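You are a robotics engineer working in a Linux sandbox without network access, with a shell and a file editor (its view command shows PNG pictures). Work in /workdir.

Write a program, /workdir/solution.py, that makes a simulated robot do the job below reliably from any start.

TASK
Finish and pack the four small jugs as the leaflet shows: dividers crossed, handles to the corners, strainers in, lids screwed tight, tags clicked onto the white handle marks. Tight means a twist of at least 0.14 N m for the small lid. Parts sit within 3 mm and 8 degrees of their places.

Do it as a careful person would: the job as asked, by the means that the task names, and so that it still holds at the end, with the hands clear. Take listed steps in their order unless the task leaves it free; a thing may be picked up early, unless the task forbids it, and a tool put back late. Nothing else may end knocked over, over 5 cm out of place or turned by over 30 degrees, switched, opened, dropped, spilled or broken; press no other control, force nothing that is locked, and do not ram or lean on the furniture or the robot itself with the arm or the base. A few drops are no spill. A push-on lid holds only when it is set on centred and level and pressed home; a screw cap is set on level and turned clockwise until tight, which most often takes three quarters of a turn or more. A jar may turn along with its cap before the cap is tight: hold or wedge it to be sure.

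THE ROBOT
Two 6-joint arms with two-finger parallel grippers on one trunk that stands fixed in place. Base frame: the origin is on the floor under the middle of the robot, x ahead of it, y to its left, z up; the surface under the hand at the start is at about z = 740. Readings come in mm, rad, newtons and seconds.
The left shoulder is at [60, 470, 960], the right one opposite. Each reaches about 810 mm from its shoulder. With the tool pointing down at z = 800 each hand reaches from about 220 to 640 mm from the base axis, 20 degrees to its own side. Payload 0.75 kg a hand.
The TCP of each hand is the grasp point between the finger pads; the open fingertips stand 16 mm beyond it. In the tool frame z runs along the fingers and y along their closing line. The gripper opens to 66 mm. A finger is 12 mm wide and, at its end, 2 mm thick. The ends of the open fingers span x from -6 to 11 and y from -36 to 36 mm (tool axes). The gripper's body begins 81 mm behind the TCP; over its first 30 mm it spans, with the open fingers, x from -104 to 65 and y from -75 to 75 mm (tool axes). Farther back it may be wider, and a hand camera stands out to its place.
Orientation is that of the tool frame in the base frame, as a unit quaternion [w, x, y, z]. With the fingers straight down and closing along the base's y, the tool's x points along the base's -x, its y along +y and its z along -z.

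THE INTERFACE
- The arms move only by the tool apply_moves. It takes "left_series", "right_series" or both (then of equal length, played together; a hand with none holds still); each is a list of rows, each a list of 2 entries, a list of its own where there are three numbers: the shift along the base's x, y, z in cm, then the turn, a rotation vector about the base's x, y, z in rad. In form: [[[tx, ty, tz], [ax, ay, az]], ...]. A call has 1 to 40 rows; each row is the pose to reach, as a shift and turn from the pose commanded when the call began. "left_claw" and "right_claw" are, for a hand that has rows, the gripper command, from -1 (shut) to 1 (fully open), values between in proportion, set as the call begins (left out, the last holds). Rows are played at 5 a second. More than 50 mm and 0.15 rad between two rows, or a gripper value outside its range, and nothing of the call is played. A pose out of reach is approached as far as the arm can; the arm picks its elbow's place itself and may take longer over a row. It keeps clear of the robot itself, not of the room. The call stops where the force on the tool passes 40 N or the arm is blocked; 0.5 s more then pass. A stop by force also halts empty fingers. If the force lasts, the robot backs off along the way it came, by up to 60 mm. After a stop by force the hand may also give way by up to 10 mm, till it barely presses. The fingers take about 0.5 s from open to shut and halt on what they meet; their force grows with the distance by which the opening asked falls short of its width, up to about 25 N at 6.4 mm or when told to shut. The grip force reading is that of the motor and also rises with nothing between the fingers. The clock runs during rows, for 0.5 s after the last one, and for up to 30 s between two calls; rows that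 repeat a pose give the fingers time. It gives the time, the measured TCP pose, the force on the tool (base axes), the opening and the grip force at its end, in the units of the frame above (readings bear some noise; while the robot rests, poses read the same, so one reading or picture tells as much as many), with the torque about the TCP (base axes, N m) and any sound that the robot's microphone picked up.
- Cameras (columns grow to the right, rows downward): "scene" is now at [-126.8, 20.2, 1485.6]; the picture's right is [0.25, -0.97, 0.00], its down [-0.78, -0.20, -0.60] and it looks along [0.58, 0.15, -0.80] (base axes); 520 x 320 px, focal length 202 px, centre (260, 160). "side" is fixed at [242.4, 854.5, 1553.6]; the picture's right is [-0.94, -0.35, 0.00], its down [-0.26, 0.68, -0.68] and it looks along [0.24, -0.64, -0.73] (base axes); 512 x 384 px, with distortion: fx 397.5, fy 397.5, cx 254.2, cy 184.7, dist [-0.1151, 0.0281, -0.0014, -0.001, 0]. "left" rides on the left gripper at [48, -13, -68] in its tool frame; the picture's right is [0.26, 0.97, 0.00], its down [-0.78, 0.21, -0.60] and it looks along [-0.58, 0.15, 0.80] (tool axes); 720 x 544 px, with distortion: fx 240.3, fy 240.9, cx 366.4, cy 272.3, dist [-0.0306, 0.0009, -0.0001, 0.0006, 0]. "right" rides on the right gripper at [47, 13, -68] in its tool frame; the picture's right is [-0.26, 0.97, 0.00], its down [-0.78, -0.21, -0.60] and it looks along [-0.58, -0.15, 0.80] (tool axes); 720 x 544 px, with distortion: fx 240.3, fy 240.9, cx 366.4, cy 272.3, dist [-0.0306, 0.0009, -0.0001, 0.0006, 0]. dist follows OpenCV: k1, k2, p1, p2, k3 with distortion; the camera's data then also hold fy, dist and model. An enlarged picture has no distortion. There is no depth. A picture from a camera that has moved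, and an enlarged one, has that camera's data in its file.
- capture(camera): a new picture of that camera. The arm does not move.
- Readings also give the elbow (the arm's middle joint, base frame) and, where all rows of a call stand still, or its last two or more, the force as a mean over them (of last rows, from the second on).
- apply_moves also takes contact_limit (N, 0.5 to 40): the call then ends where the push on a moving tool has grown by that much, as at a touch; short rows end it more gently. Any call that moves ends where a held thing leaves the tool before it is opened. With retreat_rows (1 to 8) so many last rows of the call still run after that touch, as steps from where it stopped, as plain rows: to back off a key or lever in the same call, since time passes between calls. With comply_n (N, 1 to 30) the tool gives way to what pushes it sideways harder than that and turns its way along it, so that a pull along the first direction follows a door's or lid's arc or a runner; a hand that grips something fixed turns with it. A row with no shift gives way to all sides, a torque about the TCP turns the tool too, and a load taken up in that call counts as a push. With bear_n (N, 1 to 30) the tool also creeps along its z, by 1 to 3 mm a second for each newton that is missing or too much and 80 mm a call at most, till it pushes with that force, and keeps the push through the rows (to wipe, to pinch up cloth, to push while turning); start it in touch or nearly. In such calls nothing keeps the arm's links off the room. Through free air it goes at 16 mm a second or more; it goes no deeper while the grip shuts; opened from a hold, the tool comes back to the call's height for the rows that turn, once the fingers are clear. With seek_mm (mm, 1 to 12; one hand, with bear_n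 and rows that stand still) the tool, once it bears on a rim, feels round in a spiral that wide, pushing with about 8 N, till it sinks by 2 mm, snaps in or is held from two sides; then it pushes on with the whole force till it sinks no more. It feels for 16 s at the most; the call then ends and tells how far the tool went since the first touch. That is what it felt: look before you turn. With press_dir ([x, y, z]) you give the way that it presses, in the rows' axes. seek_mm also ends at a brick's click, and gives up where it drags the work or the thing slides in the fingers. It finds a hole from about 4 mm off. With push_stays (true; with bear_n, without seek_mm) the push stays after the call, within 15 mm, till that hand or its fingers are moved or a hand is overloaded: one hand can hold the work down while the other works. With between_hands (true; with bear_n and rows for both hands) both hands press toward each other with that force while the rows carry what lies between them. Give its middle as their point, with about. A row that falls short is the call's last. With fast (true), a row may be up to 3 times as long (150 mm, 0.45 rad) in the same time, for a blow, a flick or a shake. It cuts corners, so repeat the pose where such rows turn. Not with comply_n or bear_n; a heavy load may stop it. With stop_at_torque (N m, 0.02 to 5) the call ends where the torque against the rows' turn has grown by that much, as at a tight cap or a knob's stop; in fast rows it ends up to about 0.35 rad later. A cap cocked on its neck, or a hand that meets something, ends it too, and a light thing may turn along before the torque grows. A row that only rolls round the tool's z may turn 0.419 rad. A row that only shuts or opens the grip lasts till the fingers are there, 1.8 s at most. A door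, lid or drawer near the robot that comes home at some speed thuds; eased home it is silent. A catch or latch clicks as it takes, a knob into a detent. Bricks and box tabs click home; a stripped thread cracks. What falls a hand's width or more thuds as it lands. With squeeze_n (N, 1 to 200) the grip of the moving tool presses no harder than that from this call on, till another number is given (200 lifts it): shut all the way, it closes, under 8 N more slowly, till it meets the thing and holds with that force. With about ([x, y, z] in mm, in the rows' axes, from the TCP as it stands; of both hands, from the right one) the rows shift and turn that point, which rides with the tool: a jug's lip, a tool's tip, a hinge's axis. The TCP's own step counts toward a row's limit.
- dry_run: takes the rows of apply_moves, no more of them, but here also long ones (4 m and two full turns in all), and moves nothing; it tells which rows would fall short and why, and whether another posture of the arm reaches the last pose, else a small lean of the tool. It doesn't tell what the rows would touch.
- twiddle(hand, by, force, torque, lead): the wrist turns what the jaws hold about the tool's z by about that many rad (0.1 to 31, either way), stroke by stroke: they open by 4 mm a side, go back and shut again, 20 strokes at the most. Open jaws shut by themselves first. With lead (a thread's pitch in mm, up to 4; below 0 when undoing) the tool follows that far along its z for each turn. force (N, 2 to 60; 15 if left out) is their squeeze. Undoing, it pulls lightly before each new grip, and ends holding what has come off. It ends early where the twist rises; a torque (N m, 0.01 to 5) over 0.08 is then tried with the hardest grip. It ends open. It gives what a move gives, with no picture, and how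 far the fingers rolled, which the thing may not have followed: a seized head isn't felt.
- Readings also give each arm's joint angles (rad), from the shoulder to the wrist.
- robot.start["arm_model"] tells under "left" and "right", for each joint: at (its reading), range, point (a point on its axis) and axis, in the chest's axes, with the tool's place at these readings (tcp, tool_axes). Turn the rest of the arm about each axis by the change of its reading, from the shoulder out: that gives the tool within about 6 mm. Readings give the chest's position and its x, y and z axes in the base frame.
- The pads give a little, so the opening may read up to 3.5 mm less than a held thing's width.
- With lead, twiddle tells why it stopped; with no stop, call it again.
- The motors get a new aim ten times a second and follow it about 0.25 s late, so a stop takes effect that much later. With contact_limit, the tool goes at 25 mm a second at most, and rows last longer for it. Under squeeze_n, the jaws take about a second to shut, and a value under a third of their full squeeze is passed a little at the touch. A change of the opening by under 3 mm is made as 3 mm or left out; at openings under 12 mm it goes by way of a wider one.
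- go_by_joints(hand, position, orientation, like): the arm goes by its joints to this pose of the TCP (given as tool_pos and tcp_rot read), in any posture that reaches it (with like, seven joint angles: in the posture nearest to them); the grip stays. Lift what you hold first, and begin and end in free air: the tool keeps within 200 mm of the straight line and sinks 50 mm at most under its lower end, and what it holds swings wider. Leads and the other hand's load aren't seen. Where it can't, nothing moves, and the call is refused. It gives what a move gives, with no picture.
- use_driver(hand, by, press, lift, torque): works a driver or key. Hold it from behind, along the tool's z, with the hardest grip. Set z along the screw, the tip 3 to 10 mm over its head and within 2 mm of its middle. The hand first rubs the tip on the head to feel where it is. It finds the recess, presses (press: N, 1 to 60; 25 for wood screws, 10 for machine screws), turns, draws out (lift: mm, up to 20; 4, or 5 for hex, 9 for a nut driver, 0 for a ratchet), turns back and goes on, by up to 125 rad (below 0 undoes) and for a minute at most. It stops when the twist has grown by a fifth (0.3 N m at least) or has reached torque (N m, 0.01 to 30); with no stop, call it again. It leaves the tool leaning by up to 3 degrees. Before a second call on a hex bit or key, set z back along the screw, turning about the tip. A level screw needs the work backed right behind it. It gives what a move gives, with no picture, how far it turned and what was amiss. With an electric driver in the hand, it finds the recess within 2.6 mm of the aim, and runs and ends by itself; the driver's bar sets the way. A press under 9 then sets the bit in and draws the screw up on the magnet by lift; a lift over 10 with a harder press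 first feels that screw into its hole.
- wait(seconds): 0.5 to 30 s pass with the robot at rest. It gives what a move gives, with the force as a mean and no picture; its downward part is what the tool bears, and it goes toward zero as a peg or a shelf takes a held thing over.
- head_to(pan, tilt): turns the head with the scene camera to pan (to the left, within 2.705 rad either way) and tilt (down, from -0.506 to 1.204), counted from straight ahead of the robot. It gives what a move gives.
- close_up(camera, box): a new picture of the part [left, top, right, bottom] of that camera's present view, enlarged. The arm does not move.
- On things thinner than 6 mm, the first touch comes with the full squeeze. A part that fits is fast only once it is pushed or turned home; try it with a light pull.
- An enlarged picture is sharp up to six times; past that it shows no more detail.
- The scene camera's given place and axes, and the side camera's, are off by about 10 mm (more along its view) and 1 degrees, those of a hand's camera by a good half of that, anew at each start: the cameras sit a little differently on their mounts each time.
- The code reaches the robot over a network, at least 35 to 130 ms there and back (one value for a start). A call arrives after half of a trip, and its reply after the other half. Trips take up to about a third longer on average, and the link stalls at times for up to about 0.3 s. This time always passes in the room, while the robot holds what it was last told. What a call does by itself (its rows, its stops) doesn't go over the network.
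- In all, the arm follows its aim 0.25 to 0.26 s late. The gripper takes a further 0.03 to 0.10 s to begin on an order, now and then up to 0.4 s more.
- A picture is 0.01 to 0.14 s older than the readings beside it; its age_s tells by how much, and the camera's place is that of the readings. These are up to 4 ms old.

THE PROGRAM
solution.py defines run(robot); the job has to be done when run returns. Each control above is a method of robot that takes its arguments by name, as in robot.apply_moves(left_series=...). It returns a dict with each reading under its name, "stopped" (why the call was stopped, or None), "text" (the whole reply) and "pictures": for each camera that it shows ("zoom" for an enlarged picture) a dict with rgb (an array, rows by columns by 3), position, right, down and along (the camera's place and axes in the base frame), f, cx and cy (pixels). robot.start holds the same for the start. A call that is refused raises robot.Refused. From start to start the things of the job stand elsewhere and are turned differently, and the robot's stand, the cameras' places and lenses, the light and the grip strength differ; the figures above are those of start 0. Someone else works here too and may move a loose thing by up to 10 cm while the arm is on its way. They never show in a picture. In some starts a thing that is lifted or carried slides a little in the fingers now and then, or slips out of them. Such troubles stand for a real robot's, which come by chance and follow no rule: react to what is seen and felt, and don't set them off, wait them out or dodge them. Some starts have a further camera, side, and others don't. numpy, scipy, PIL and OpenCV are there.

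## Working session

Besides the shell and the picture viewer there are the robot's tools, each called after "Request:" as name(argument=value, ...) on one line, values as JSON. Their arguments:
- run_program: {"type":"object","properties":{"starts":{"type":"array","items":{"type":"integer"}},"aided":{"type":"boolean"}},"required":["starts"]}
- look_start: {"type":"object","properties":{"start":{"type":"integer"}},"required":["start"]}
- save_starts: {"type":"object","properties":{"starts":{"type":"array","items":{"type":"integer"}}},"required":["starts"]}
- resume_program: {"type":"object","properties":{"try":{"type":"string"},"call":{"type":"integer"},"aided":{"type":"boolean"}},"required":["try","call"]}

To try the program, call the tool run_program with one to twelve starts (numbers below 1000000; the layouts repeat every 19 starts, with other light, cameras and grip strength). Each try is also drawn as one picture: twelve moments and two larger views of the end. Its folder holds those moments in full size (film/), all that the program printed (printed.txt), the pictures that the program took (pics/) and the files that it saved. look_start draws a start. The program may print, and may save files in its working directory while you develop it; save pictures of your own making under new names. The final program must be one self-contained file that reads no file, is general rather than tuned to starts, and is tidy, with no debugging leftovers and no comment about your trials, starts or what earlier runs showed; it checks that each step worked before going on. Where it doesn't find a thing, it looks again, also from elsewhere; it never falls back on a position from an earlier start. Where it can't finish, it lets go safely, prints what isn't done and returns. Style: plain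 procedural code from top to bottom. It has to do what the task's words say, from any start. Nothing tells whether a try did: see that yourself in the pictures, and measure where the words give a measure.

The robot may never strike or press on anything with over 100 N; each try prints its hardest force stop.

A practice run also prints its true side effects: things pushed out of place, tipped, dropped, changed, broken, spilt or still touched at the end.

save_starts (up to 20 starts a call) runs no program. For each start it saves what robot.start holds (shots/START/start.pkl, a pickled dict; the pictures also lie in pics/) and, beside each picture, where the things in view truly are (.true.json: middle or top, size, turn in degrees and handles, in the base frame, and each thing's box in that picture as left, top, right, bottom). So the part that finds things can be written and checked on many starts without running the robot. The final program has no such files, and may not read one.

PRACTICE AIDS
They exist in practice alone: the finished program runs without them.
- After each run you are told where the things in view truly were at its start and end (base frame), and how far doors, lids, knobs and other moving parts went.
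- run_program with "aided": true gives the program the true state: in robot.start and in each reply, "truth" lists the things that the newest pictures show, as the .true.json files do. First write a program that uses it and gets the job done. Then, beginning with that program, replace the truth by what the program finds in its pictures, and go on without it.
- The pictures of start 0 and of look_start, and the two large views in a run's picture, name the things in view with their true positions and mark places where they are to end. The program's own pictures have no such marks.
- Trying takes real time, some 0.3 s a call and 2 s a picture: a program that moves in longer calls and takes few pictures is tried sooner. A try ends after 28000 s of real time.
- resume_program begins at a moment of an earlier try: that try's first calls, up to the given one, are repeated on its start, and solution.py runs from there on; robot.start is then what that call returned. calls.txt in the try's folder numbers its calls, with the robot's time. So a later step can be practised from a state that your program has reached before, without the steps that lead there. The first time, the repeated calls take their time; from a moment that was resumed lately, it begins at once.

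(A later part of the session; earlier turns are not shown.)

```bash
cd /workdir && cat src/70_dividers.py src/72_jugs.py src/74_strainers.py src/76_lids.py src/78_tags.py src/90_job.py
```

```text
# ---------------------------------------------------------------- dividers

def divider_cells(divider):
    first = -90 if divider["kind"] == "divider" else 0
    return [standing(0, 0, FLOOR, first + flip) for flip in (0, 180)]


def fetch_divider(divider):
    """The right hand takes a divider by one end and passes it to the left one, which holds it near its middle."""
    meetings = [standing(340, 30, 885, yaw) for yaw in (90, -90)]

    def by_near_end(grasp):
        pads = carry(grasp, (PAD, 0, 4))
        return 0 if abs(pads[0]) > 90 and carry(divider["pose"], pads)[1] < divider["pose"][1, 3] else np.inf

    def left_plan():
        places = [the_carton()["pose"] @ cell for cell in divider_cells(divider)]
        return best_grasp("left", divider, divider["pose"], places, 110)

    if not holder(divider):
        pick("right", divider, lambda: best_grasp("right", divider, divider["pose"], meetings, 0, by_near_end))
        go("right", above("right", tool("right"), 30), 10)
    hover("right", lambda: min(meetings, key=lambda pose: holding("right", pose)[1, 3]))
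    place = pick("left", divider, left_plan)
    divider["cell"] = min(divider_cells(divider), key=lambda cell: np.abs(the_carton()["pose"] @ cell - place).sum())
    let_go("right", 24, 45)
    rest("right")


def insert_divider(divider):
    """One lower corner goes in first and pushes its wall a little toward the left arm; then the other one follows."""
    rim = WALL_TOP - FLOOR
    end = np.sign(carry(inverse(place_of(divider)), world["left"]["shoulder"])[0])
    corner = shift(end * CARD_LENGTH)

    def posed(along, height, tilt):
        return place_of(divider) @ shift(end * along, 0, height) @ corner @ turn("y", end * tilt) @ inverse(corner)

    for _ in range(3):
        hover("left", lambda: posed(-8, rim + 25, 5), the_carton())
        foot = divider["grasp"][:3, 3]
        settle("left", holding("left", posed(-8, rim + 10, 5)), 1.2, foot)
        left = lower("left", holding("left", posed(-8, rim - 10, 5)), foot) + rim - 10
        if left < rim - 5:
            settle("left", holding("left", posed(7, rim - 10, 5)), 1.5, foot, 3)
            if not spot("left", the_carton(), 14):
                raise Trouble("the carton is not to be seen")
            past = (inverse(posed(0, rim - 10, 5)) @ divider["pose"] @ corner)[0, 3] - end * (INNER - 1)
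            trace("PAST", float(past))  # DBG
            divider["grasp"] = divider["grasp"] @ shift(-past)
            settle("left", holding("left", posed(1, rim - 10, 5)), 1.0, foot, 3)
            servo("left", holding("left", posed(1, rim - 12, 2.5)), foot)
            servo("left", holding("left", posed(1, rim - 14, 0)), foot)
            look("left")  # DBG
            left = lower("left", holding("left", posed(0, 0, 0)), foot, 14, 6)
        check_hold("left")
        trace("LEFT", float(left), between(place_of(divider), divider["pose"]))  # DBG
        if max(left, (divider["pose"] - place_of(divider))[2, 3]) < 6 and tilt_of(divider["pose"]) < 4:
            release_in_carton(divider)
            return
        go("left", above("left", tool("left"), rim + 25 - left), 10)
    raise Trouble("a divider does not go down into the carton")


def put_divider(divider):
    if divider["on"] is None:
        if holder(divider) != "left":
            fetch_divider(divider)
        insert_divider(divider)
    centre(divider, 2.4)


# ---------------------------------------------------------------- jugs

def jug_in(cell):
    return next((jug for jug in things("jug") if jug["on"] and jug["cell"] is cell), None)


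def insert_jug(cell):
    """Takes the handiest loose jug and lets it down into a cell, with its handle to the corner."""
    rim, jug = WALL_TOP - FLOOR, world["left"]["held"]
    if jug is None:
        loose = [jug for jug in things("jug") if jug["on"] is None]
        for jug in loose:
            jug["cell"] = cell
        jug = min(loose, key=lambda jug: plan_in_carton(jug)[0])
        pick("left", jug, lambda: plan_in_carton(jug))
        go("left", above("left", tool("left"), 30), 8)
        check_hold("left")
    hover("left", lambda: place_of(jug) @ shift(3.5, 0, rim + 22), the_carton())
    foot = jug["grasp"][:3, 3]
    settle("left", holding("left", place_of(jug) @ shift(3.5, 0, rim + 8)), 2.0, foot)
    if lower("left", holding("left", place_of(jug) @ shift(3.5, 0, 20)), foot, 16) > 12:
        raise Trouble("a jug does not go down into its cell")
    check_hold("left")
    spot("left", the_carton())
    stand(jug)


def put_jug(cell):
    if jug_in(cell) is None:
        insert_jug(cell)
    centre(jug_in(cell), 2.0)


# ---------------------------------------------------------------- strainers

def part_of(jug, kind):
    return next((part for part in things(kind) if part["on"] is jug), None)


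def insert_strainer(jug):
    """The strainer's body is led into the neck; its flange is let go just over the rim."""
    strainer, goal = fetch("strainer", lambda: [jug["pose"] @ standing(0, 0, SEAT + 33, yaw) for yaw in range(0, 360, 30)], 35)
    yaw = yaw_of(inverse(jug["pose"]) @ goal)

    def posed(z):
        return jug["pose"] @ standing(0, 0, z, yaw)

    for _ in range(3):
        hover("left", lambda: posed(RIM + 14), jug)
        foot = strainer["grasp"][:3, 3]
        release = RIM + 4 - carry(inverse(strainer["grasp"]), finger_section(0))[:, 2].min()
        settle("left", holding("left", posed(NECK + 10)), 1.0, foot, level=7)
        left = lower("left", holding("left", posed(release)), foot)
        trace("LEFT", float(left), between(posed(release), strainer["pose"]))  # DBG
        if left < 12:
            let_go("left", 52, 45)
            strainer["pose"], strainer["on"] = posed(SEAT), jug
            return
        go("left", above("left", tool("left"), 25), 8)
    raise Trouble("a strainer does not go into its jug")


def put_strainer(cell):
    jug = jug_in(cell)
    if part_of(jug, "strainer") is None:
        insert_strainer(jug)
    strainer = part_of(jug, "strainer")
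    in_place("left", jug)
    seat = strainer["pose"]
    seen = spot("left", strainer)
    trace("RESULT", between(seat, strainer["pose"]), float(seen))  # DBG
    off, strainer["pose"] = between(seat, strainer["pose"]), seat
    if not seen or np.linalg.norm(off[:3]) > 4:
        raise Trouble("a strainer does not sit in its jug")


# ---------------------------------------------------------------- lids

THREAD_START, THREAD_TURN = 163.0, 360.0    # the lid's height as its thread takes, and the turn from there
THREAD_END = 159.5
SNUG, TIGHT = 0.17, 0.34                    # N m as read; the wrist's friction adds up to 0.05


def wrist(hand):
    return np.degrees(read_joints(hand)[5])


def roll(degrees, step, **options):
    """Turns the left tool clockwise about its own axis; gives the angle by which it went."""
    aim, count, before = world["left"]["aim"], int(np.ceil(degrees / step)), wrist("left")
    stopped = play("left", [aim @ turn("z", degrees * k / count) for k in range(1, count + 1)], **options)
    return wrist("left") - before, stopped


def twist_felt():
    return world["reply"]["left_moment"][2]


def set_lid_on(jug):
    """Sets a lid level into a jug's mouth, turned so that its lever will end over the handle."""
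    def posed(z):
        return jug["pose"] @ standing(0, 0, z, THREAD_TURN)

    def upright_and_wound_back(grasp):
        wound = np.degrees(joints_for("left", posed(THREAD_START) @ grasp)[5])
        return np.inf if tilt_of(grasp) > 1 else max(0, wound) / 60

    lid, _ = fetch("lid", lambda: [posed(THREAD_START + 8)], 12, upright_and_wound_back)
    for _ in range(4):
        hover("left", lambda: posed(RIM + 18), jug)
        foot = lid["grasp"][:3, 3]
        settle("left", holding("left", posed(RIM + 7)), 0.8, foot)
        left = lower("left", holding("left", posed(THREAD_START)), foot, 6, 5)
        trace("LEFT", float(left), between(posed(THREAD_START), lid["pose"]))  # DBG
        if left < 4:
            lid["on"], lid["turned"] = jug, 0.0
            return
        go("left", above("left", tool("left"), 12), 5)
    raise Trouble("a lid does not go into its jug")


def release_lid(lid):
    """Lets go of a lid that sits in its jug."""
    jug = lid["on"]
    lid["pose"] = standing(*carry(jug["pose"], (0, 0, THREAD_START - min(lid["turned"], THREAD_TURN) / 120)), yaw_of(lid["pose"]))
    pose, world["left"]["held"] = lid["pose"], None
    let_go("left", 66, 58)
    lid["pose"] = pose


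def regrip(lid):
    """Takes a lid that sits in its jug anew, upright and with the wrist wound back."""
    def plan():
        upright = [grasp for grasp, _ in grasps("lid") if tilt_of(grasp) < 1]
        return 0, min(upright, key=lambda grasp: wrapped(np.degrees(joints_for("left", lid["pose"] @ grasp)[5]) - 15)), None

    if holder(lid):
        release_lid(lid)
    pick("left", lid, plan)


def tighten(lid):
    """Screws a lid down till it stops. The hand presses on it, so that the jug stands firm on its place."""
    axis, lead = place_of(lid["on"])[:2, 3], np.zeros(2)

    def press(newtons):
        now = tool("left")
        lead[:] = np.clip(lead + 0.5 * (axis - now[:2, 3]), -6, 6)
        bear("left", pointing((*(axis + lead), now[2, 3]), yaw_of(now) + 180), -newtons * UP)

    fresh = holder(lid) and np.hypot(*lid["grasp"][:2, 3]) < 2 and tilt_of(lid["grasp"]) < 2
    firm, stop_at, snug_at = False, -np.inf, np.inf
    for _ in range(90):
        ahead = THREAD_TURN - lid["turned"]
        if not fresh or wrist("left") > 160 or (ahead < 200 and wrist("left") + ahead > 140 and not firm):
            regrip(lid)
            fresh, firm, lead[:] = True, False, 0
        if ahead > 30 and twist_felt() < SNUG:
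            press(7)
            went, _ = roll(min(60, ahead - 25, 166 - wrist("left")), 8, stop_at_torque=0.2)
            firm = False
        else:
            if not firm:
                press(10)
            went, _ = roll(4 if twist_felt() < SNUG else 2, 2)
            firm = True
        lid["turned"] += went
        trace("TURN", float(lid["turned"]), "twist", float(twist_felt()), "Fz", float(force("left")[2]), lid["pose"][:3, 3])  # DBG
        snug_at = min(snug_at, lid["turned"]) if twist_felt() > SNUG else np.inf
        if twist_felt() > TIGHT or (lid["turned"] > snug_at + 20 and twist_felt() > SNUG + 0.04):
            if lid["turned"] > THREAD_TURN - 8 or lid["turned"] < stop_at + 10:
                return
            stop_at, fresh = lid["turned"], False
    raise Trouble("a lid does not get tight")


def put_lid(cell):
    jug = jug_in(cell)
    if part_of(jug, "lid") is None:
        draw_carton_near()
        set_lid_on(jug)
    lid = part_of(jug, "lid")
    if not lid.get("tight"):
        tighten(lid)
        release_lid(lid)
        in_place("left", lid)
        seen = lid["pose"]
        in_place("left", jug)
        trace("RESULT", between(jug["pose"], seen), "jug", between(place_of(jug), jug["pose"]))  # DBG
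        short = wrapped(yaw_of(seen) - yaw_of(jug["pose"]))
        if short > 5:
            lid["turned"] = THREAD_TURN - short
            raise Trouble("a lid is not screwed home")
        lid["pose"], lid["tight"] = standing(*carry(jug["pose"], (0, 0, THREAD_END)), yaw_of(seen)), True
    centre(jug, 2.2)


# ---------------------------------------------------------------- tags

TAG_PLACE = shift(MARK[0], 0, MARK[2] + CLIP)
ASTRIDE = 6.5                   # below this height over its place, both legs of a tag's clip are beside the bar


def push_down(hand, pose, newtons):
    """Pushes the held tag down in short, corrected steps till it snaps or that force is felt; gives the height left."""
    arm, tag = world[hand], world[hand]["held"]
    top, bands = tag["grasp"][:3, 3], (arm["bias"].copy(), arm["way"].copy())
    for _ in range(16):
        height = (tag["pose"] - pose)[2, 3]
        servo(hand, holding(hand, shift(z=height - (4.0 if force(hand)[2] < 8 else 2.8)) @ pose), top, 1.5)
        trace("PUSH", force(hand), (inverse(pose) @ tag["pose"])[:3, 3], world["snapped"])  # DBG
        if world["snapped"] or force(hand)[2] > newtons or (tag["pose"] - pose)[2, 3] < -4:
            break
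    arm["bias"], arm["way"] = bands
    bear(hand, tool(hand), -2 * UP, top)
    return (tag["pose"] - pose)[2, 3]


def hang(hand, tag, support, local):
    """Hangs the held tag astride the rail or a jug's handle; its disc goes down beside that first, clear of the lid."""
    on_jug = support["kind"] == "jug"

    def posed(height, aside):
        return support["pose"] @ local @ shift(-max(0, aside) * on_jug, -aside, height)

    hover(hand, lambda: posed(TAG_RISE, 9), support)
    world["snapped"] = False
    for aside in (-0.4, -1.8, 1.0, -3.0):
        if lower(hand, holding(hand, posed(29, 6)), step=18) > 6:
            break
        if not (check_hold(hand) and spot(hand, support)):
            raise Trouble("the tag or the %s is not to be seen" % support["kind"])
        legs = carry(tag["grasp"], (0, 0, -14))
        servo(hand, holding(hand, posed(23, 1)), legs)
        settle(hand, holding(hand, posed(18, aside)), 0.9, legs, 4)
        look(hand, bounds(tag, tag["pose"], 10))  # DBG
        if push_down(hand, posed(0, aside / 2), 8) < ASTRIDE or world["snapped"]:
            return
        look(hand, bounds(tag, tag["pose"], 10))  # DBG
        go(hand, holding(hand, posed(31, 4)), 8)
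    raise Trouble("a tag does not go on the %s" % support["kind"])


def hang_on_jug():
    """Hangs the handiest loose tag on one of the jugs that have none."""
    bare = [jug for jug in things("jug") if part_of(jug, "tag") is None]
    draw_carton_near()
    tag, goal = fetch("tag", lambda: [jug["pose"] @ TAG_PLACE @ shift(z=12) for jug in bare], TAG_RISE - 12)
    jug = min(bare, key=lambda jug: np.linalg.norm((jug["pose"] @ TAG_PLACE - goal)[:3, 3]))
    hang("left", tag, jug, TAG_PLACE)
    tag["on"], tag["fast"] = jug, world["snapped"]
    return tag


def click_home(tag):
    """Pushes a tag that hangs on a handle till it snaps: on the mark first, then farther out and in."""
    if not holder(tag):
        pick("left", tag, lambda: best_grasp("left", tag, tag["pose"], [tag["pose"]], 20))
    grip("left", 0, squeeze_n=200)
    start = tag["on"]["pose"] @ TAG_PLACE
    for along in (0, -4, 4, -8, 8):
        height = (tag["pose"] - start)[2, 3]
        settle("left", holding("left", start @ shift(along, 0, height + 1)), 1.5, tag["grasp"][:3, 3], 4)
        push_down("left", start @ shift(along, 0, min(0, height)), 24)
        tag["fast"] = world["snapped"]
        if tag["fast"]:
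            return
    raise Trouble("a tag does not click")


def put_tag(count):
    """Sees to it that so many tags have clicked on."""
    if sum(tag.get("fast", False) for tag in things("tag")) >= count:
        return
    tag = next((tag for tag in things("tag") if tag["on"] and not tag["fast"]), None) or hang_on_jug()
    if not tag["fast"]:
        click_home(tag)
    jug = tag["on"]
    trace("HOME", (inverse(jug["pose"] @ TAG_PLACE) @ tag["pose"])[:3, 3])  # DBG
    let_go("left", WIDTHS["tag"][1], 50)
    tag["pose"] = jug["pose"] @ TAG_PLACE
    in_place("left", jug)
    trace("RESULT", "jug", between(place_of(jug), jug["pose"]), "TRUE", true_tag(tag))  # DBG


# ---------------------------------------------------------------- the job

def recover():
    """Sees what the hands still hold, lifts them clear, and looks for what they have lost."""
    lost = []
    for hand in HANDS:
        world["reply"] = world["robot"].wait(seconds=0.5)
        thing = world[hand]["held"]
        if thing and not fits_grip(hand, thing):
            world[hand]["held"] = None
            lost.append((hand, thing))
        elif thing and thing["kind"] == "lid" and thing["on"]:
            release_lid(thing)
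        elif thing and (thing["kind"] == "carton" or thing["on"]):
            let_go(hand, WIDTHS[thing["kind"]][1], 60)
        if world[hand]["held"] is None and gap(hand) < 20:
            grip(hand, 24)
        go(hand, clear_above(hand, tool(hand)), 10)
    for hand, thing in lost:
        if thing["on"] is None:
            relocate(thing, standing(*thing["pose"][:2, 3], TABLE + TOPS[thing["kind"]][1], yaw_of(thing["pose"])))
            in_place(hand, thing)
    thing = world["right"]["held"]
    if thing and "divider" not in thing["kind"]:
        set_down("right", thing["from"])
    if world["right"]["held"] is None:
        rest("right")


def attempt(step, *arguments):
    """Does a step; after a trouble it puts the arms in order and tries again, three times in all."""
    for tries in range(3):
        try:
            if tries:
                recover()
            return step(*arguments)
        except Trouble as trouble:
            print("Trouble:", trouble)
            trace("TROUBLE", trouble)  # DBG
    raise Trouble("three tries have failed")


def leave():
    """Sets down what the hands hold, and takes them away from the work."""
    for hand in HANDS:
        try:
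            thing = world[hand]["held"]
            if thing:
                set_down(hand, thing["from"])
            rest(hand)
        except Trouble as trouble:
            print("Trouble:", trouble)


def steps():
    """The steps of the job in their order: what each one is called, its function and its arguments."""
    def each(name, step, arguments=CELLS):
        return [("%s %d" % (name, k + 1), step, argument) for k, argument in enumerate(arguments)]

    return ([("finding the parts", lambda: take_stock(calibrate())),
             ("carton within reach", draw_carton_near),
             ("divider", lambda: put_divider(things("divider")[0])),
             ("cross divider", lambda: put_divider(things("cross divider")[0])),
             ("carton within reach", draw_carton_near)]
            + each("jug", put_jug) + each("strainer", put_strainer) + each("lid", put_lid)
            + each("tag", put_tag, (1, 2, 3, 4)) + each("last look at jug", lambda cell: centre(jug_in(cell), 2.0)))


def run(robot):
    set_up(robot)
    to_do = steps()
    try:
        while to_do:
            attempt(*to_do[0][1:])
            to_do.pop(0)
    except (Trouble, robot.Refused) as trouble:
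        print("Stopped: %s. Not done: %s." % (trouble, ", ".join(step[0] for step in to_do)))
    leave()
```

```bash
cd /workdir && cat src/20_camera.py src/30_edges.py
```

```text
# ---------------------------------------------------------------- pictures

def given_pose(picture):
    """The camera's pose as the robot tells it: x to the right, y down, z along the view."""
    pose = shift(*picture["position"])
    axes = np.c_[picture["right"], picture["down"], picture["along"]]
    pose[:3, :3] = Rotation.from_matrix(axes).as_matrix()
    return pose


def project(view, points, pose=None):
    """Pixels of points in the base frame; nan for those behind or far beside the camera."""
    seen = carry(inverse(view["pose"] if pose is None else pose), points)
    flat = seen[..., :2] / np.maximum(seen[..., 2:], 1e-6)
    square = np.minimum((flat ** 2).sum(-1, keepdims=True), 10.0)
    k1, k2, p1, p2, _ = view["dist"]
    bent = (flat * (1 + k1 * square + k2 * square ** 2 + 2 * flat @ [[p2], [p1]]) + square * [p2, p1])
    return np.where(square < 6, bent * view["focus"] + view["centre"], np.nan)


def sight(view, pixels):
    """Directions of pixels in the camera's own axes."""
    flat = (np.asarray(pixels, float).reshape(-1, 2) - view["centre"]) / view["focus"]
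    flat = cv2.undistortPoints(flat[:, None], np.eye(3), view["dist"])[:, 0]
    return unit(np.c_[flat, np.ones(len(flat))])


def at_height(view, pixels, z):
    """The points at a height that the pixels show."""
    rays = sight(view, pixels) @ view["pose"][:3, :3].T
    eye = view["pose"][:3, 3]
    return eye + rays * (z - eye[2]) / np.minimum(rays[:, 2:], -1e-3)


def lens_of(picture):
    return {"focus": np.array([picture["f"], picture.get("fy", picture["f"])]),
            "centre": np.array([picture["cx"], picture["cy"]]) - 0.5,
            "dist": np.array(picture.get("dist", np.zeros(5)), float),
            "size": np.array(picture["rgb"].shape[1::-1])}


def view_of(camera, picture):
    """A picture with the true pose of its camera."""
    view = dict(lens_of(picture), camera=camera, rgb=picture["rgb"])
    view["tools"] = {hand: tool(hand) for hand in HANDS}
    view["gaps"] = {hand: gap(hand) for hand in HANDS}
    if camera in HANDS:
        arm = world[camera]
        view["joints"] = joints_for(camera, arm["given offset"] @ given_pose(picture) @ inverse(arm["given mount"]))
        view["tools"][camera] = chain(camera, view["joints"] + arm["zero"])[2]
        view["pose"] = view["tools"][camera] @ arm["mount"]
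    else:
        view["pose"] = given_pose(picture) @ world.get("head error", np.eye(4))
    view["given"] = given_pose(picture)  # DBG
    keep(view)  # DBG
    return view


def look(camera, points=None):
    """A new view; given points, it is enlarged as far as they all stay in it."""
    if points is not None:
        lens = world[camera]["lens"]
        pixels = np.clip(np.nan_to_num(project(lens, points, tool(camera) @ world[camera]["mount"])), 0, lens["size"])
        half = lens["size"] / 2 * max(0.25, (np.ptp(pixels, axis=0) / lens["size"]).max())
        if half[0] < 0.4 * lens["size"][0]:
            middle = np.clip((pixels.min(0) + pixels.max(0)) / 2, half, lens["size"] - half)
            corners = [int(value) for value in np.r_[middle - half, middle + half]]
            return view_of(camera, world["robot"].close_up(camera=camera, box=corners)["pictures"]["zoom"])
    return view_of(camera, world["robot"].capture(camera=camera)["pictures"][camera])


# ---------------------------------------------------------------- calibration of the arms

def spots(view):
    """Distinct spots of a hand camera's picture, away from the dark fingers."""
    dark = (cv2.blur(view["rgb"], (5, 5)).max(2) < 60).astype(np.uint8)
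    dark = cv2.dilate(cv2.morphologyEx(dark, cv2.MORPH_OPEN, np.ones((7, 7))), np.ones((13, 13)))
    grey = cv2.cvtColor(view["rgb"], cv2.COLOR_RGB2GRAY)
    finder = cv2.SIFT_create(1200, contrastThreshold=0.015, enable_precise_upscale=True)
    points, marks = finder.detectAndCompute(grey, 1 - dark)
    return (sight(view, [point.pt for point in points]), np.array([point.size for point in points]),
            np.sqrt(marks / marks.sum(1, keepdims=True)))


def matched_rays(views):
    """Pairs of rays that show the same spot in two views, with the views' numbers and a weight."""
    found = [spots(view) for view in views]
    pairs = []
    for (i, (rays_a, size_a, marks_a)), (j, (rays_b, size_b, marks_b)) in itertools.combinations(enumerate(found), 2):
        unlike = 1 - marks_a @ marks_b.T
        best, two = unlike.argmin(1), np.partition(unlike, 1, axis=1)
        good = two[:, 0] < 0.6 * two[:, 1]
        if views[i]["camera"] == views[j]["camera"]:
            good &= np.linalg.norm(rays_a - rays_b[best], axis=1) > 0.015
        if good.sum() < 12:
            continue
        a, b = rays_a[good], rays_b[best[good]]
        agree = cv2.findEssentialMat(a[:, :2] / a[:, 2:], b[:, :2] / b[:, 2:], np.eye(3), cv2.RANSAC, 0.99, 0.005)[1]
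        if agree is not None and agree.sum() >= 12:
            size = np.maximum(size_a[good], size_b[best[good]])
            pairs.append((i, j, *(x[agree[:, 0] > 0] for x in (a, b, 1 / np.maximum(1, size / 5)))))
    return pairs


def adjust_arms(views, known):
    """Finds each joint's zero and each hand camera's mount, so that matched rays meet.

    known: for each hand, the information matrix of its mount.
    """
    pairs = matched_rays(views)
    spread = np.r_[np.tile([1.5, 1.5, 1.5, 3, 1.5, 2, 6, 6, 6, 0.6, 0.6, 0.6], 2), np.full(6 * len(views), 0.06)]
    prior, errors = np.diag(spread ** -2.0), np.zeros(len(spread))
    prior[6:12, 6:12] += known["left"]
    prior[18:24, 18:24] += known["right"]
    for blur in np.maximum(0.08 * 0.7 ** np.arange(22), 0.0025):
        poses, slopes = [], []
        for k, view in enumerate(views):
            hand = view["camera"]
            own, jitter = 12 * HANDS.index(hand), 24 + 6 * k
            joints = view["joints"] + np.radians(errors[own:own + 6] + errors[jitter:jitter + 6])
            held = chain(hand, joints)[2]
            pose = held @ twist(errors[own + 6:own + 12]) @ world[hand]["mount"]
            slope = np.zeros((6, len(errors)))
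            slope[:, own:own + 6] = slope[:, jitter:jitter + 6] = np.radians(jacobian(hand, joints, pose[:3, 3]))
            slope[:3, own + 6:own + 9] = held[:3, :3]
            slope[:3, own + 9:own + 12] = np.radians(np.cross(held[:3, :3].T, pose[:3, 3] - held[:3, 3]).T)
            slope[3:, own + 9:own + 12] = np.radians(held[:3, :3])
            poses.append(pose)
            slopes.append(slope)
        normal, pull, fitting = prior.copy(), prior @ errors, 0
        for i, j, a, b, trust in pairs:
            a, b = a @ poses[i][:3, :3].T, b @ poses[j][:3, :3].T
            base = poses[j][:3, 3] - poses[i][:3, 3]
            across, by_a, by_b = np.cross(a, b), np.cross(base, a), np.cross(b, base)
            scale = np.sqrt((by_a ** 2 + by_b ** 2).sum(1)) / trust
            miss = across @ base / scale
            across -= np.outer(across @ base, base) / (base @ base)
            slope = np.c_[-across, np.cross(a, by_b), across, np.cross(b, by_a)] / scale[:, None]
            weight = 0.3 / (blur * (1 + (miss / blur) ** 2)) ** 2
            both = np.r_[slopes[i], slopes[j]]
            normal += both.T @ (slope.T * weight @ slope) @ both
            pull += both.T @ (slope.T @ (weight * miss))
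            fitting += np.sum(np.abs(miss) < blur)
        errors -= np.linalg.solve(normal, pull)
    trace("arms", fitting, sum(len(p[2]) for p in pairs), errors[:24], errors[24:].std())  # DBG
    world["cov"] = np.linalg.inv(normal)[:24, :24]  # DBG
    return errors[:24].reshape(2, 12), fitting


# ---------------------------------------------------------------- fitting outlines to pictures

# For each kind of edge, the ways in which the colour inside may differ from that outside.
BRIGHTER, YELLOWER, GREYER = (0.58, 0.58, 0.58), (0.15, 0.65, -0.75), (-0.75, 0.45, 0.48)
DARKER, REDDER, BLUER = (-0.58, -0.58, -0.58), (0.8, -0.45, -0.4), (-0.1, -0.6, 0.8)
EDGE_KINDS = {"dark": (DARKER, DARKER), "bright": (BRIGHTER, BRIGHTER), "card": (YELLOWER, YELLOWER),
              "card top": (BRIGHTER, YELLOWER), "grey": (GREYER, GREYER), "grey top": (BRIGHTER, GREYER),
              "pink": ((0.8, 0.4, 0.45), BLUER), "red": (REDDER, REDDER), "any": (BRIGHTER, DARKER),
              "yellow": ((0.5, 0.35, -0.8), YELLOWER)}


def edge(points, along, outward, kind):
    """Rows of an outline: point, direction, the way out of the thing, and the two colour steps."""
    points = np.atleast_2d(points)
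    return np.column_stack([np.broadcast_to(part, points.shape)
                            for part in (points, along, outward, *EDGE_KINDS[kind])])


def segment(start, end, outward, kind, spacing):
    start, end = np.array(start, float), np.array(end, float)
    count = max(1, int(round(np.linalg.norm(end - start) / spacing)))
    return edge(start + np.outer((np.arange(count) + 0.5) / count, end - start), unit(end - start), outward, kind)


def polygon(corners, kind, spacing, outward=1):
    """The edges of a level face whose corners go round anticlockwise."""
    corners = np.array(corners, float)
    return np.concatenate([segment(a, b, outward * unit(np.cross(b - a, UP)), kind, spacing)
                           for a, b in zip(corners, np.roll(corners, -1, 0))])


def rectangle(x, y, z):
    return [(x[0], y[0], z), (x[1], y[0], z), (x[1], y[1], z), (x[0], y[1], z)]


def radial(degrees):
    angles = np.radians(np.atleast_1d(degrees))
    return np.column_stack([np.cos(angles), np.sin(angles), 0 * angles])


def circle(radius, z, degrees, kind, outward=(1, 0)):
    """Points of a level circle; outward is given as its radial and upward part."""
    out = radial(degrees)
    return edge(radius * out + z * UP, np.cross(UP, out), outward[0] * out + outward[1] * UP, kind)


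def flanks(profile, eye, kind, spacing):
    """The two side outlines of a turned shape, given as (z, radius) pairs."""
    profile = np.array(profile, float)
    z = np.arange(profile[0, 0] + spacing / 2, profile[-1, 0], spacing)
    radius = np.interp(z, *profile.T)
    slope = (np.interp(z + 1, *profile.T) - np.interp(z - 1, *profile.T)) / 2
    cosine = (radius + slope * (eye[2] - z)) / max(np.hypot(*eye[:2]), 1e-3)
    shown = np.abs(cosine) < 0.97
    z, radius, slope = z[shown, None], radius[shown, None], slope[shown, None]
    rows = []
    for side in (1, -1):
        out = radial(np.degrees(np.arctan2(eye[1], eye[0]) + side * np.arccos(cosine[shown])))
        points, normal = radius * out + z * UP, out - slope * UP
        rows.append(edge(points, unit(np.cross(normal, points - eye)), normal, kind))
    return np.concatenate(rows)


def moved(pose, rows):
    return np.column_stack([carry(pose, rows[:, :3]), rows[:, 3:6] @ pose[:3, :3].T,
                            rows[:, 6:9] @ pose[:3, :3].T, rows[:, 9:]])


def hull(points):
    """A convex solid: its planes, the corners of its faces, and the middle and radius of a ball round it."""
    skin = ConvexHull(np.array(points, float))
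    middle = (skin.min_bound + skin.max_bound) / 2
    return (np.unique(skin.equations.round(4), axis=0), skin.points[skin.simplices], middle,
            np.linalg.norm(skin.points - middle, axis=1).max())


def dotted(solids, spacing):
    """Points all over the surfaces of solids."""
    faces = np.concatenate([solid[1] for solid in solids])
    dots = [faces.reshape(-1, 3)]
    for face in faces:
        count = int(1.5 * np.linalg.norm(face - np.roll(face, 1, 0), axis=1).max() / spacing) + 1
        a, b = np.array(np.triu_indices(count + 1)) / count
        dots.append(np.c_[a, b - a, 1 - b] @ face)
    dots = np.concatenate(dots)
    return dots[np.unique((dots / spacing).round() @ (1, 1e3, 1e6), return_index=True)[1]]


def box(low, high):
    return hull(list(itertools.product(*zip(low, high))))


def turned(*profile, angles=range(0, 360, 20)):
    """A convex solid with a profile of (z, radius) pairs."""
    return hull(np.concatenate([radius * radial(angles) + z * UP for z, radius in profile]))


def blocked(solids, pose, eye, points, grown):
    """Which lines of sight meet one of the solids, these being grown by so many mm."""
    eye, way = carry(inverse(pose), eye), (points - eye) @ pose[:3, :3]
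    length = np.sqrt(np.einsum("ij,ij->i", way, way))
    hit = np.zeros(len(points), bool)
    for planes, _, middle, radius in solids:
        near = (way @ (middle - eye) / length) ** 2 > (middle - eye) @ (middle - eye) - (radius + 2) ** 2
        if near.any():
            closing = planes[:, :3] @ way[near].T + 1e-9
            crossing = (grown - planes[:, :3] @ eye - planes[:, 3])[:, None] / closing
            enter = np.where(closing < 0, crossing, 0).max(0)
            hit[near] |= enter < np.minimum(np.where(closing > 0, crossing, 1).min(0), 1 - 0.5 / length[near])
    return hit


def pose_in(view, thing):
    """Where a thing was when the picture was taken; a held thing rides with its hand."""
    for hand in HANDS:
        if world[hand]["held"] is thing:
            return view["tools"][hand] @ thing["grasp"]
    return thing["pose"]


def in_sight(view, thing, pose, points):
    """Which points of a thing are in the picture, and hidden neither by things nor by the fingers."""
    eye = view["pose"][:3, 3]
    pixels = project(view, points)
    shown = ((pixels > 4) & (pixels < view["size"] - 5)).all(1)
    if thing["kind"] == "fingers":
        return shown
    for other in world["things"]:
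        if other is not thing:
            shown &= ~blocked(SOLIDS[other["kind"]], pose_in(view, other), eye, points, -0.3)
    for hand in HANDS:
        for solids, place in hand_solids(view["tools"][hand], view["gaps"][hand], hand != view["camera"]):
            shown &= ~blocked(solids, place, eye, points, 0.5)
    return shown & ~blocked(SOLIDS[thing["kind"]], pose, eye, points, -0.8)


def drawn(view, thing, pose):
    """The part of a thing's outline that shows in a view, in the thing's own frame; a jug's includes its tight lid."""
    eye = carry(inverse(pose), view["pose"][:3, 3])
    rows = finger_outline(view["gaps"][view["camera"]]) if thing["kind"] == "fingers" else OUTLINES[thing["kind"]](eye)
    rows = rows[in_sight(view, thing, pose, carry(pose, rows[:, :3]))]
    for lid in world["things"]:
        if lid["on"] is thing and lid.get("tight"):
            seat = inverse(thing["pose"]) @ lid["pose"]
            rows = np.r_[rows, moved(seat, drawn(view, lid, pose @ seat))]
    return rows


def in_picture(view, rows):
    """Pixels of an outline, and the directions in the picture that lead out of the thing."""
    pixels = project(view, rows[:, :3])
    along = unit(project(view, rows[:, :3] + 0.2 * rows[:, 3:6]) - pixels)
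    across = along[:, ::-1] * [1, -1]
    outward = project(view, rows[:, :3] + 0.2 * rows[:, 6:9]) - pixels
    return pixels, across * np.where((across * outward).sum(1, keepdims=True) < 0, -1, 1)


def colour_slopes(view, blur):
    """How the colours change to the right and downward, relative to the brightness around."""
    if view.get("blur") != blur:
        rgb = view["rgb"].astype(np.float32)
        level = cv2.GaussianBlur(rgb.mean(2), (0, 0), 6 + 2 * blur)[..., None] + 40
        rgb = cv2.GaussianBlur(rgb, (0, 0), blur)
        view["slopes"] = [cv2.Sobel(rgb, -1, dx, 1 - dx) * ((0.6 + blur) / 4) / level for dx in (1, 0)]
        view["blur"] = blur
    return view["slopes"]


def slopes_at(view, pixels, blur):
    where = np.nan_to_num(pixels, nan=-9).astype(np.float32)
    return [cv2.remap(slope, where, None, cv2.INTER_LINEAR) for slope in colour_slopes(view, blur)]


def edge_strength(view, pixels, across, rows, blur):
    """For pixels (outline point, trial, 2), the size of a colour step of the right kind and direction."""
    right, down = slopes_at(view, pixels, blur)
    x, y = across[..., :1].astype(np.float32), across[..., 1:].astype(np.float32)
    step, sideways = -(right * x + down * y), right * y - down * x
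    size = np.sqrt((step ** 2).sum(-1))
    kind = (step @ rows[:, 9:].reshape(-1, 2, 3).transpose(0, 2, 1).astype(np.float32)).max(-1)
    straight = size ** 2 / (size ** 2 + (sideways ** 2).sum(-1) + 1e-5)
    return size, np.clip(5 * (kind / (size + 1e-4) - 0.1), 0, 1) * straight ** 2


def nearest_edges(view, rows, reach):
    """For each outline point, how far out (pixels) the best fitting edge lies, and how sure that is."""
    pixels, across = in_picture(view, rows)
    offsets = np.arange(-np.ceil(reach) - 1, np.ceil(reach) + 1.1, 0.5)
    size, fitting = edge_strength(view, pixels[:, None] + offsets[:, None] * across[:, None], across[:, None], rows, 0.8)
    peak = (size[:, 2:-2] >= size[:, 1:-3]) & (size[:, 2:-2] > size[:, 3:-1])
    sure = (fitting * np.clip((size - 0.02) / (size + 0.05), 0, 1))[:, 2:-2] * peak
    best = (sure * np.exp(-(offsets[2:-2] / reach) ** 2)).argmax(1)
    each = np.arange(len(rows))
    before, at, after = (size[each, best + k] for k in (0, 2, 4))
    finer = np.clip(0.5 * (before - after) / np.minimum(before - 2 * at + after, -1e-6), -0.5, 0.5)
    return pixels, across, offsets[best + 2] + finer, sure[each, best]


def fit(views, thing, spread, reach=4.0):
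    """Fits a thing's pose to the edges in the views.

    spread: how unsure its shift (mm) and turn (degrees) are; reach: how far to look for edges (mm).
    Gives the nudge, its information matrix and the share of the outline that was found.
    """
    prior = np.diag(np.array(spread, float) ** -2)
    nudge = np.zeros(6)
    for share in (1, 1, 0.7, 0.5, 0.35, 0.25, 0.2, 0.2):
        matches = []
        for view in views:
            pose = nudged(pose_in(view, thing), nudge)
            rows = drawn(view, thing, pose)
            if len(rows) > 3:
                scale = view["focus"][0] / np.median(np.linalg.norm(carry(pose, rows[:, :3]) - view["pose"][:3, 3], axis=1))
                near = max(reach * share * scale, 1.5, 0.6 * scale)
                pixels, across, offset, sure = nearest_edges(view, moved(pose, rows), near)
                steps = [project(view, carry(nudged(pose, 0.1 * one), rows[:, :3])) for one in np.eye(6)]
                slope = np.nan_to_num(np.column_stack([((step - pixels) * across).sum(1) / 0.1 for step in steps]))
                matches.append(np.column_stack([slope, offset, sure, np.full((len(rows), 2), (near, max(0.5, 0.25 * scale)))]))
        if not matches:
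            return np.zeros(6), 0 * prior, 0.0
        slope, (offset, sure, near, noise) = np.concatenate(matches)[:, :6], np.concatenate(matches)[:, 6:].T
        change = np.zeros(6)
        for narrowing in (1, 0.6, 0.4, 0.4):
            weight = 0.3 * sure / noise ** 2 / (1 + ((offset - slope @ change) / (narrowing * near)) ** 2) ** 2
            information = slope.T * weight @ slope
            change = np.linalg.solve(information + prior, slope.T @ (weight * offset) - prior @ nudge)
        nudge += change
    found = (sure > 0.15) & (np.abs(offset - slope @ change) < 0.7 * near)
    trace("fit", thing["kind"], [v.get("n") for v in views], nudge, "sd", np.sqrt(np.diag(np.linalg.inv(information + prior))), "found %d/%d" % (found.sum(), len(found)))  # DBG
    return nudge, information, found.sum() / max(len(found), 15)


def scores(view, thing, pose, shifts, blur):
    """How well the outline fits when the pose is shifted by each of the shifts."""
    rows = moved(pose, drawn(view, thing, pose))
    if len(rows) < 8:
        return np.zeros(len(shifts))
    rows = rows[::len(rows) // 100 + 1]
    across = in_picture(view, rows)[1]
    size, fitting = edge_strength(view, project(view, rows[:, None, :3] + shifts), across[:, None], rows, blur)
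    return (fitting * size / (size + 0.12)).sum(0) / max(len(rows), 20)


def search(views, thing, reach, yaws=(0,), step=1.5):
    """The nudge within reach (mm) and the given turns that fits a thing's outline best, and its score."""
    grid = np.arange(-np.ceil(reach / step), np.ceil(reach / step) + 1) * step
    shifts = np.array([(x, y, 0) for x in grid for y in grid if np.hypot(x, y) <= reach + step / 2])
    best = (np.zeros(6), -1.0)
    for yaw in yaws:
        total = 0
        for view in views:
            pose = pose_in(view, thing) @ turn("z", yaw)
            scale = view["focus"][0] / np.linalg.norm(pose[:3, 3] - view["pose"][:3, 3])
            total = total + scores(view, thing, pose, shifts, max(0.8, round(0.4 * step * scale)))
        total = total / len(views) * (1 - 0.1 * (shifts ** 2).sum(1) / reach ** 2)
        if total.max() > best[1]:
            best = (np.r_[shifts[total.argmax()], 0, 0, yaw], total.max())
    trace("search", thing["kind"], best[0], float(best[1]))  # DBG
    return best
```

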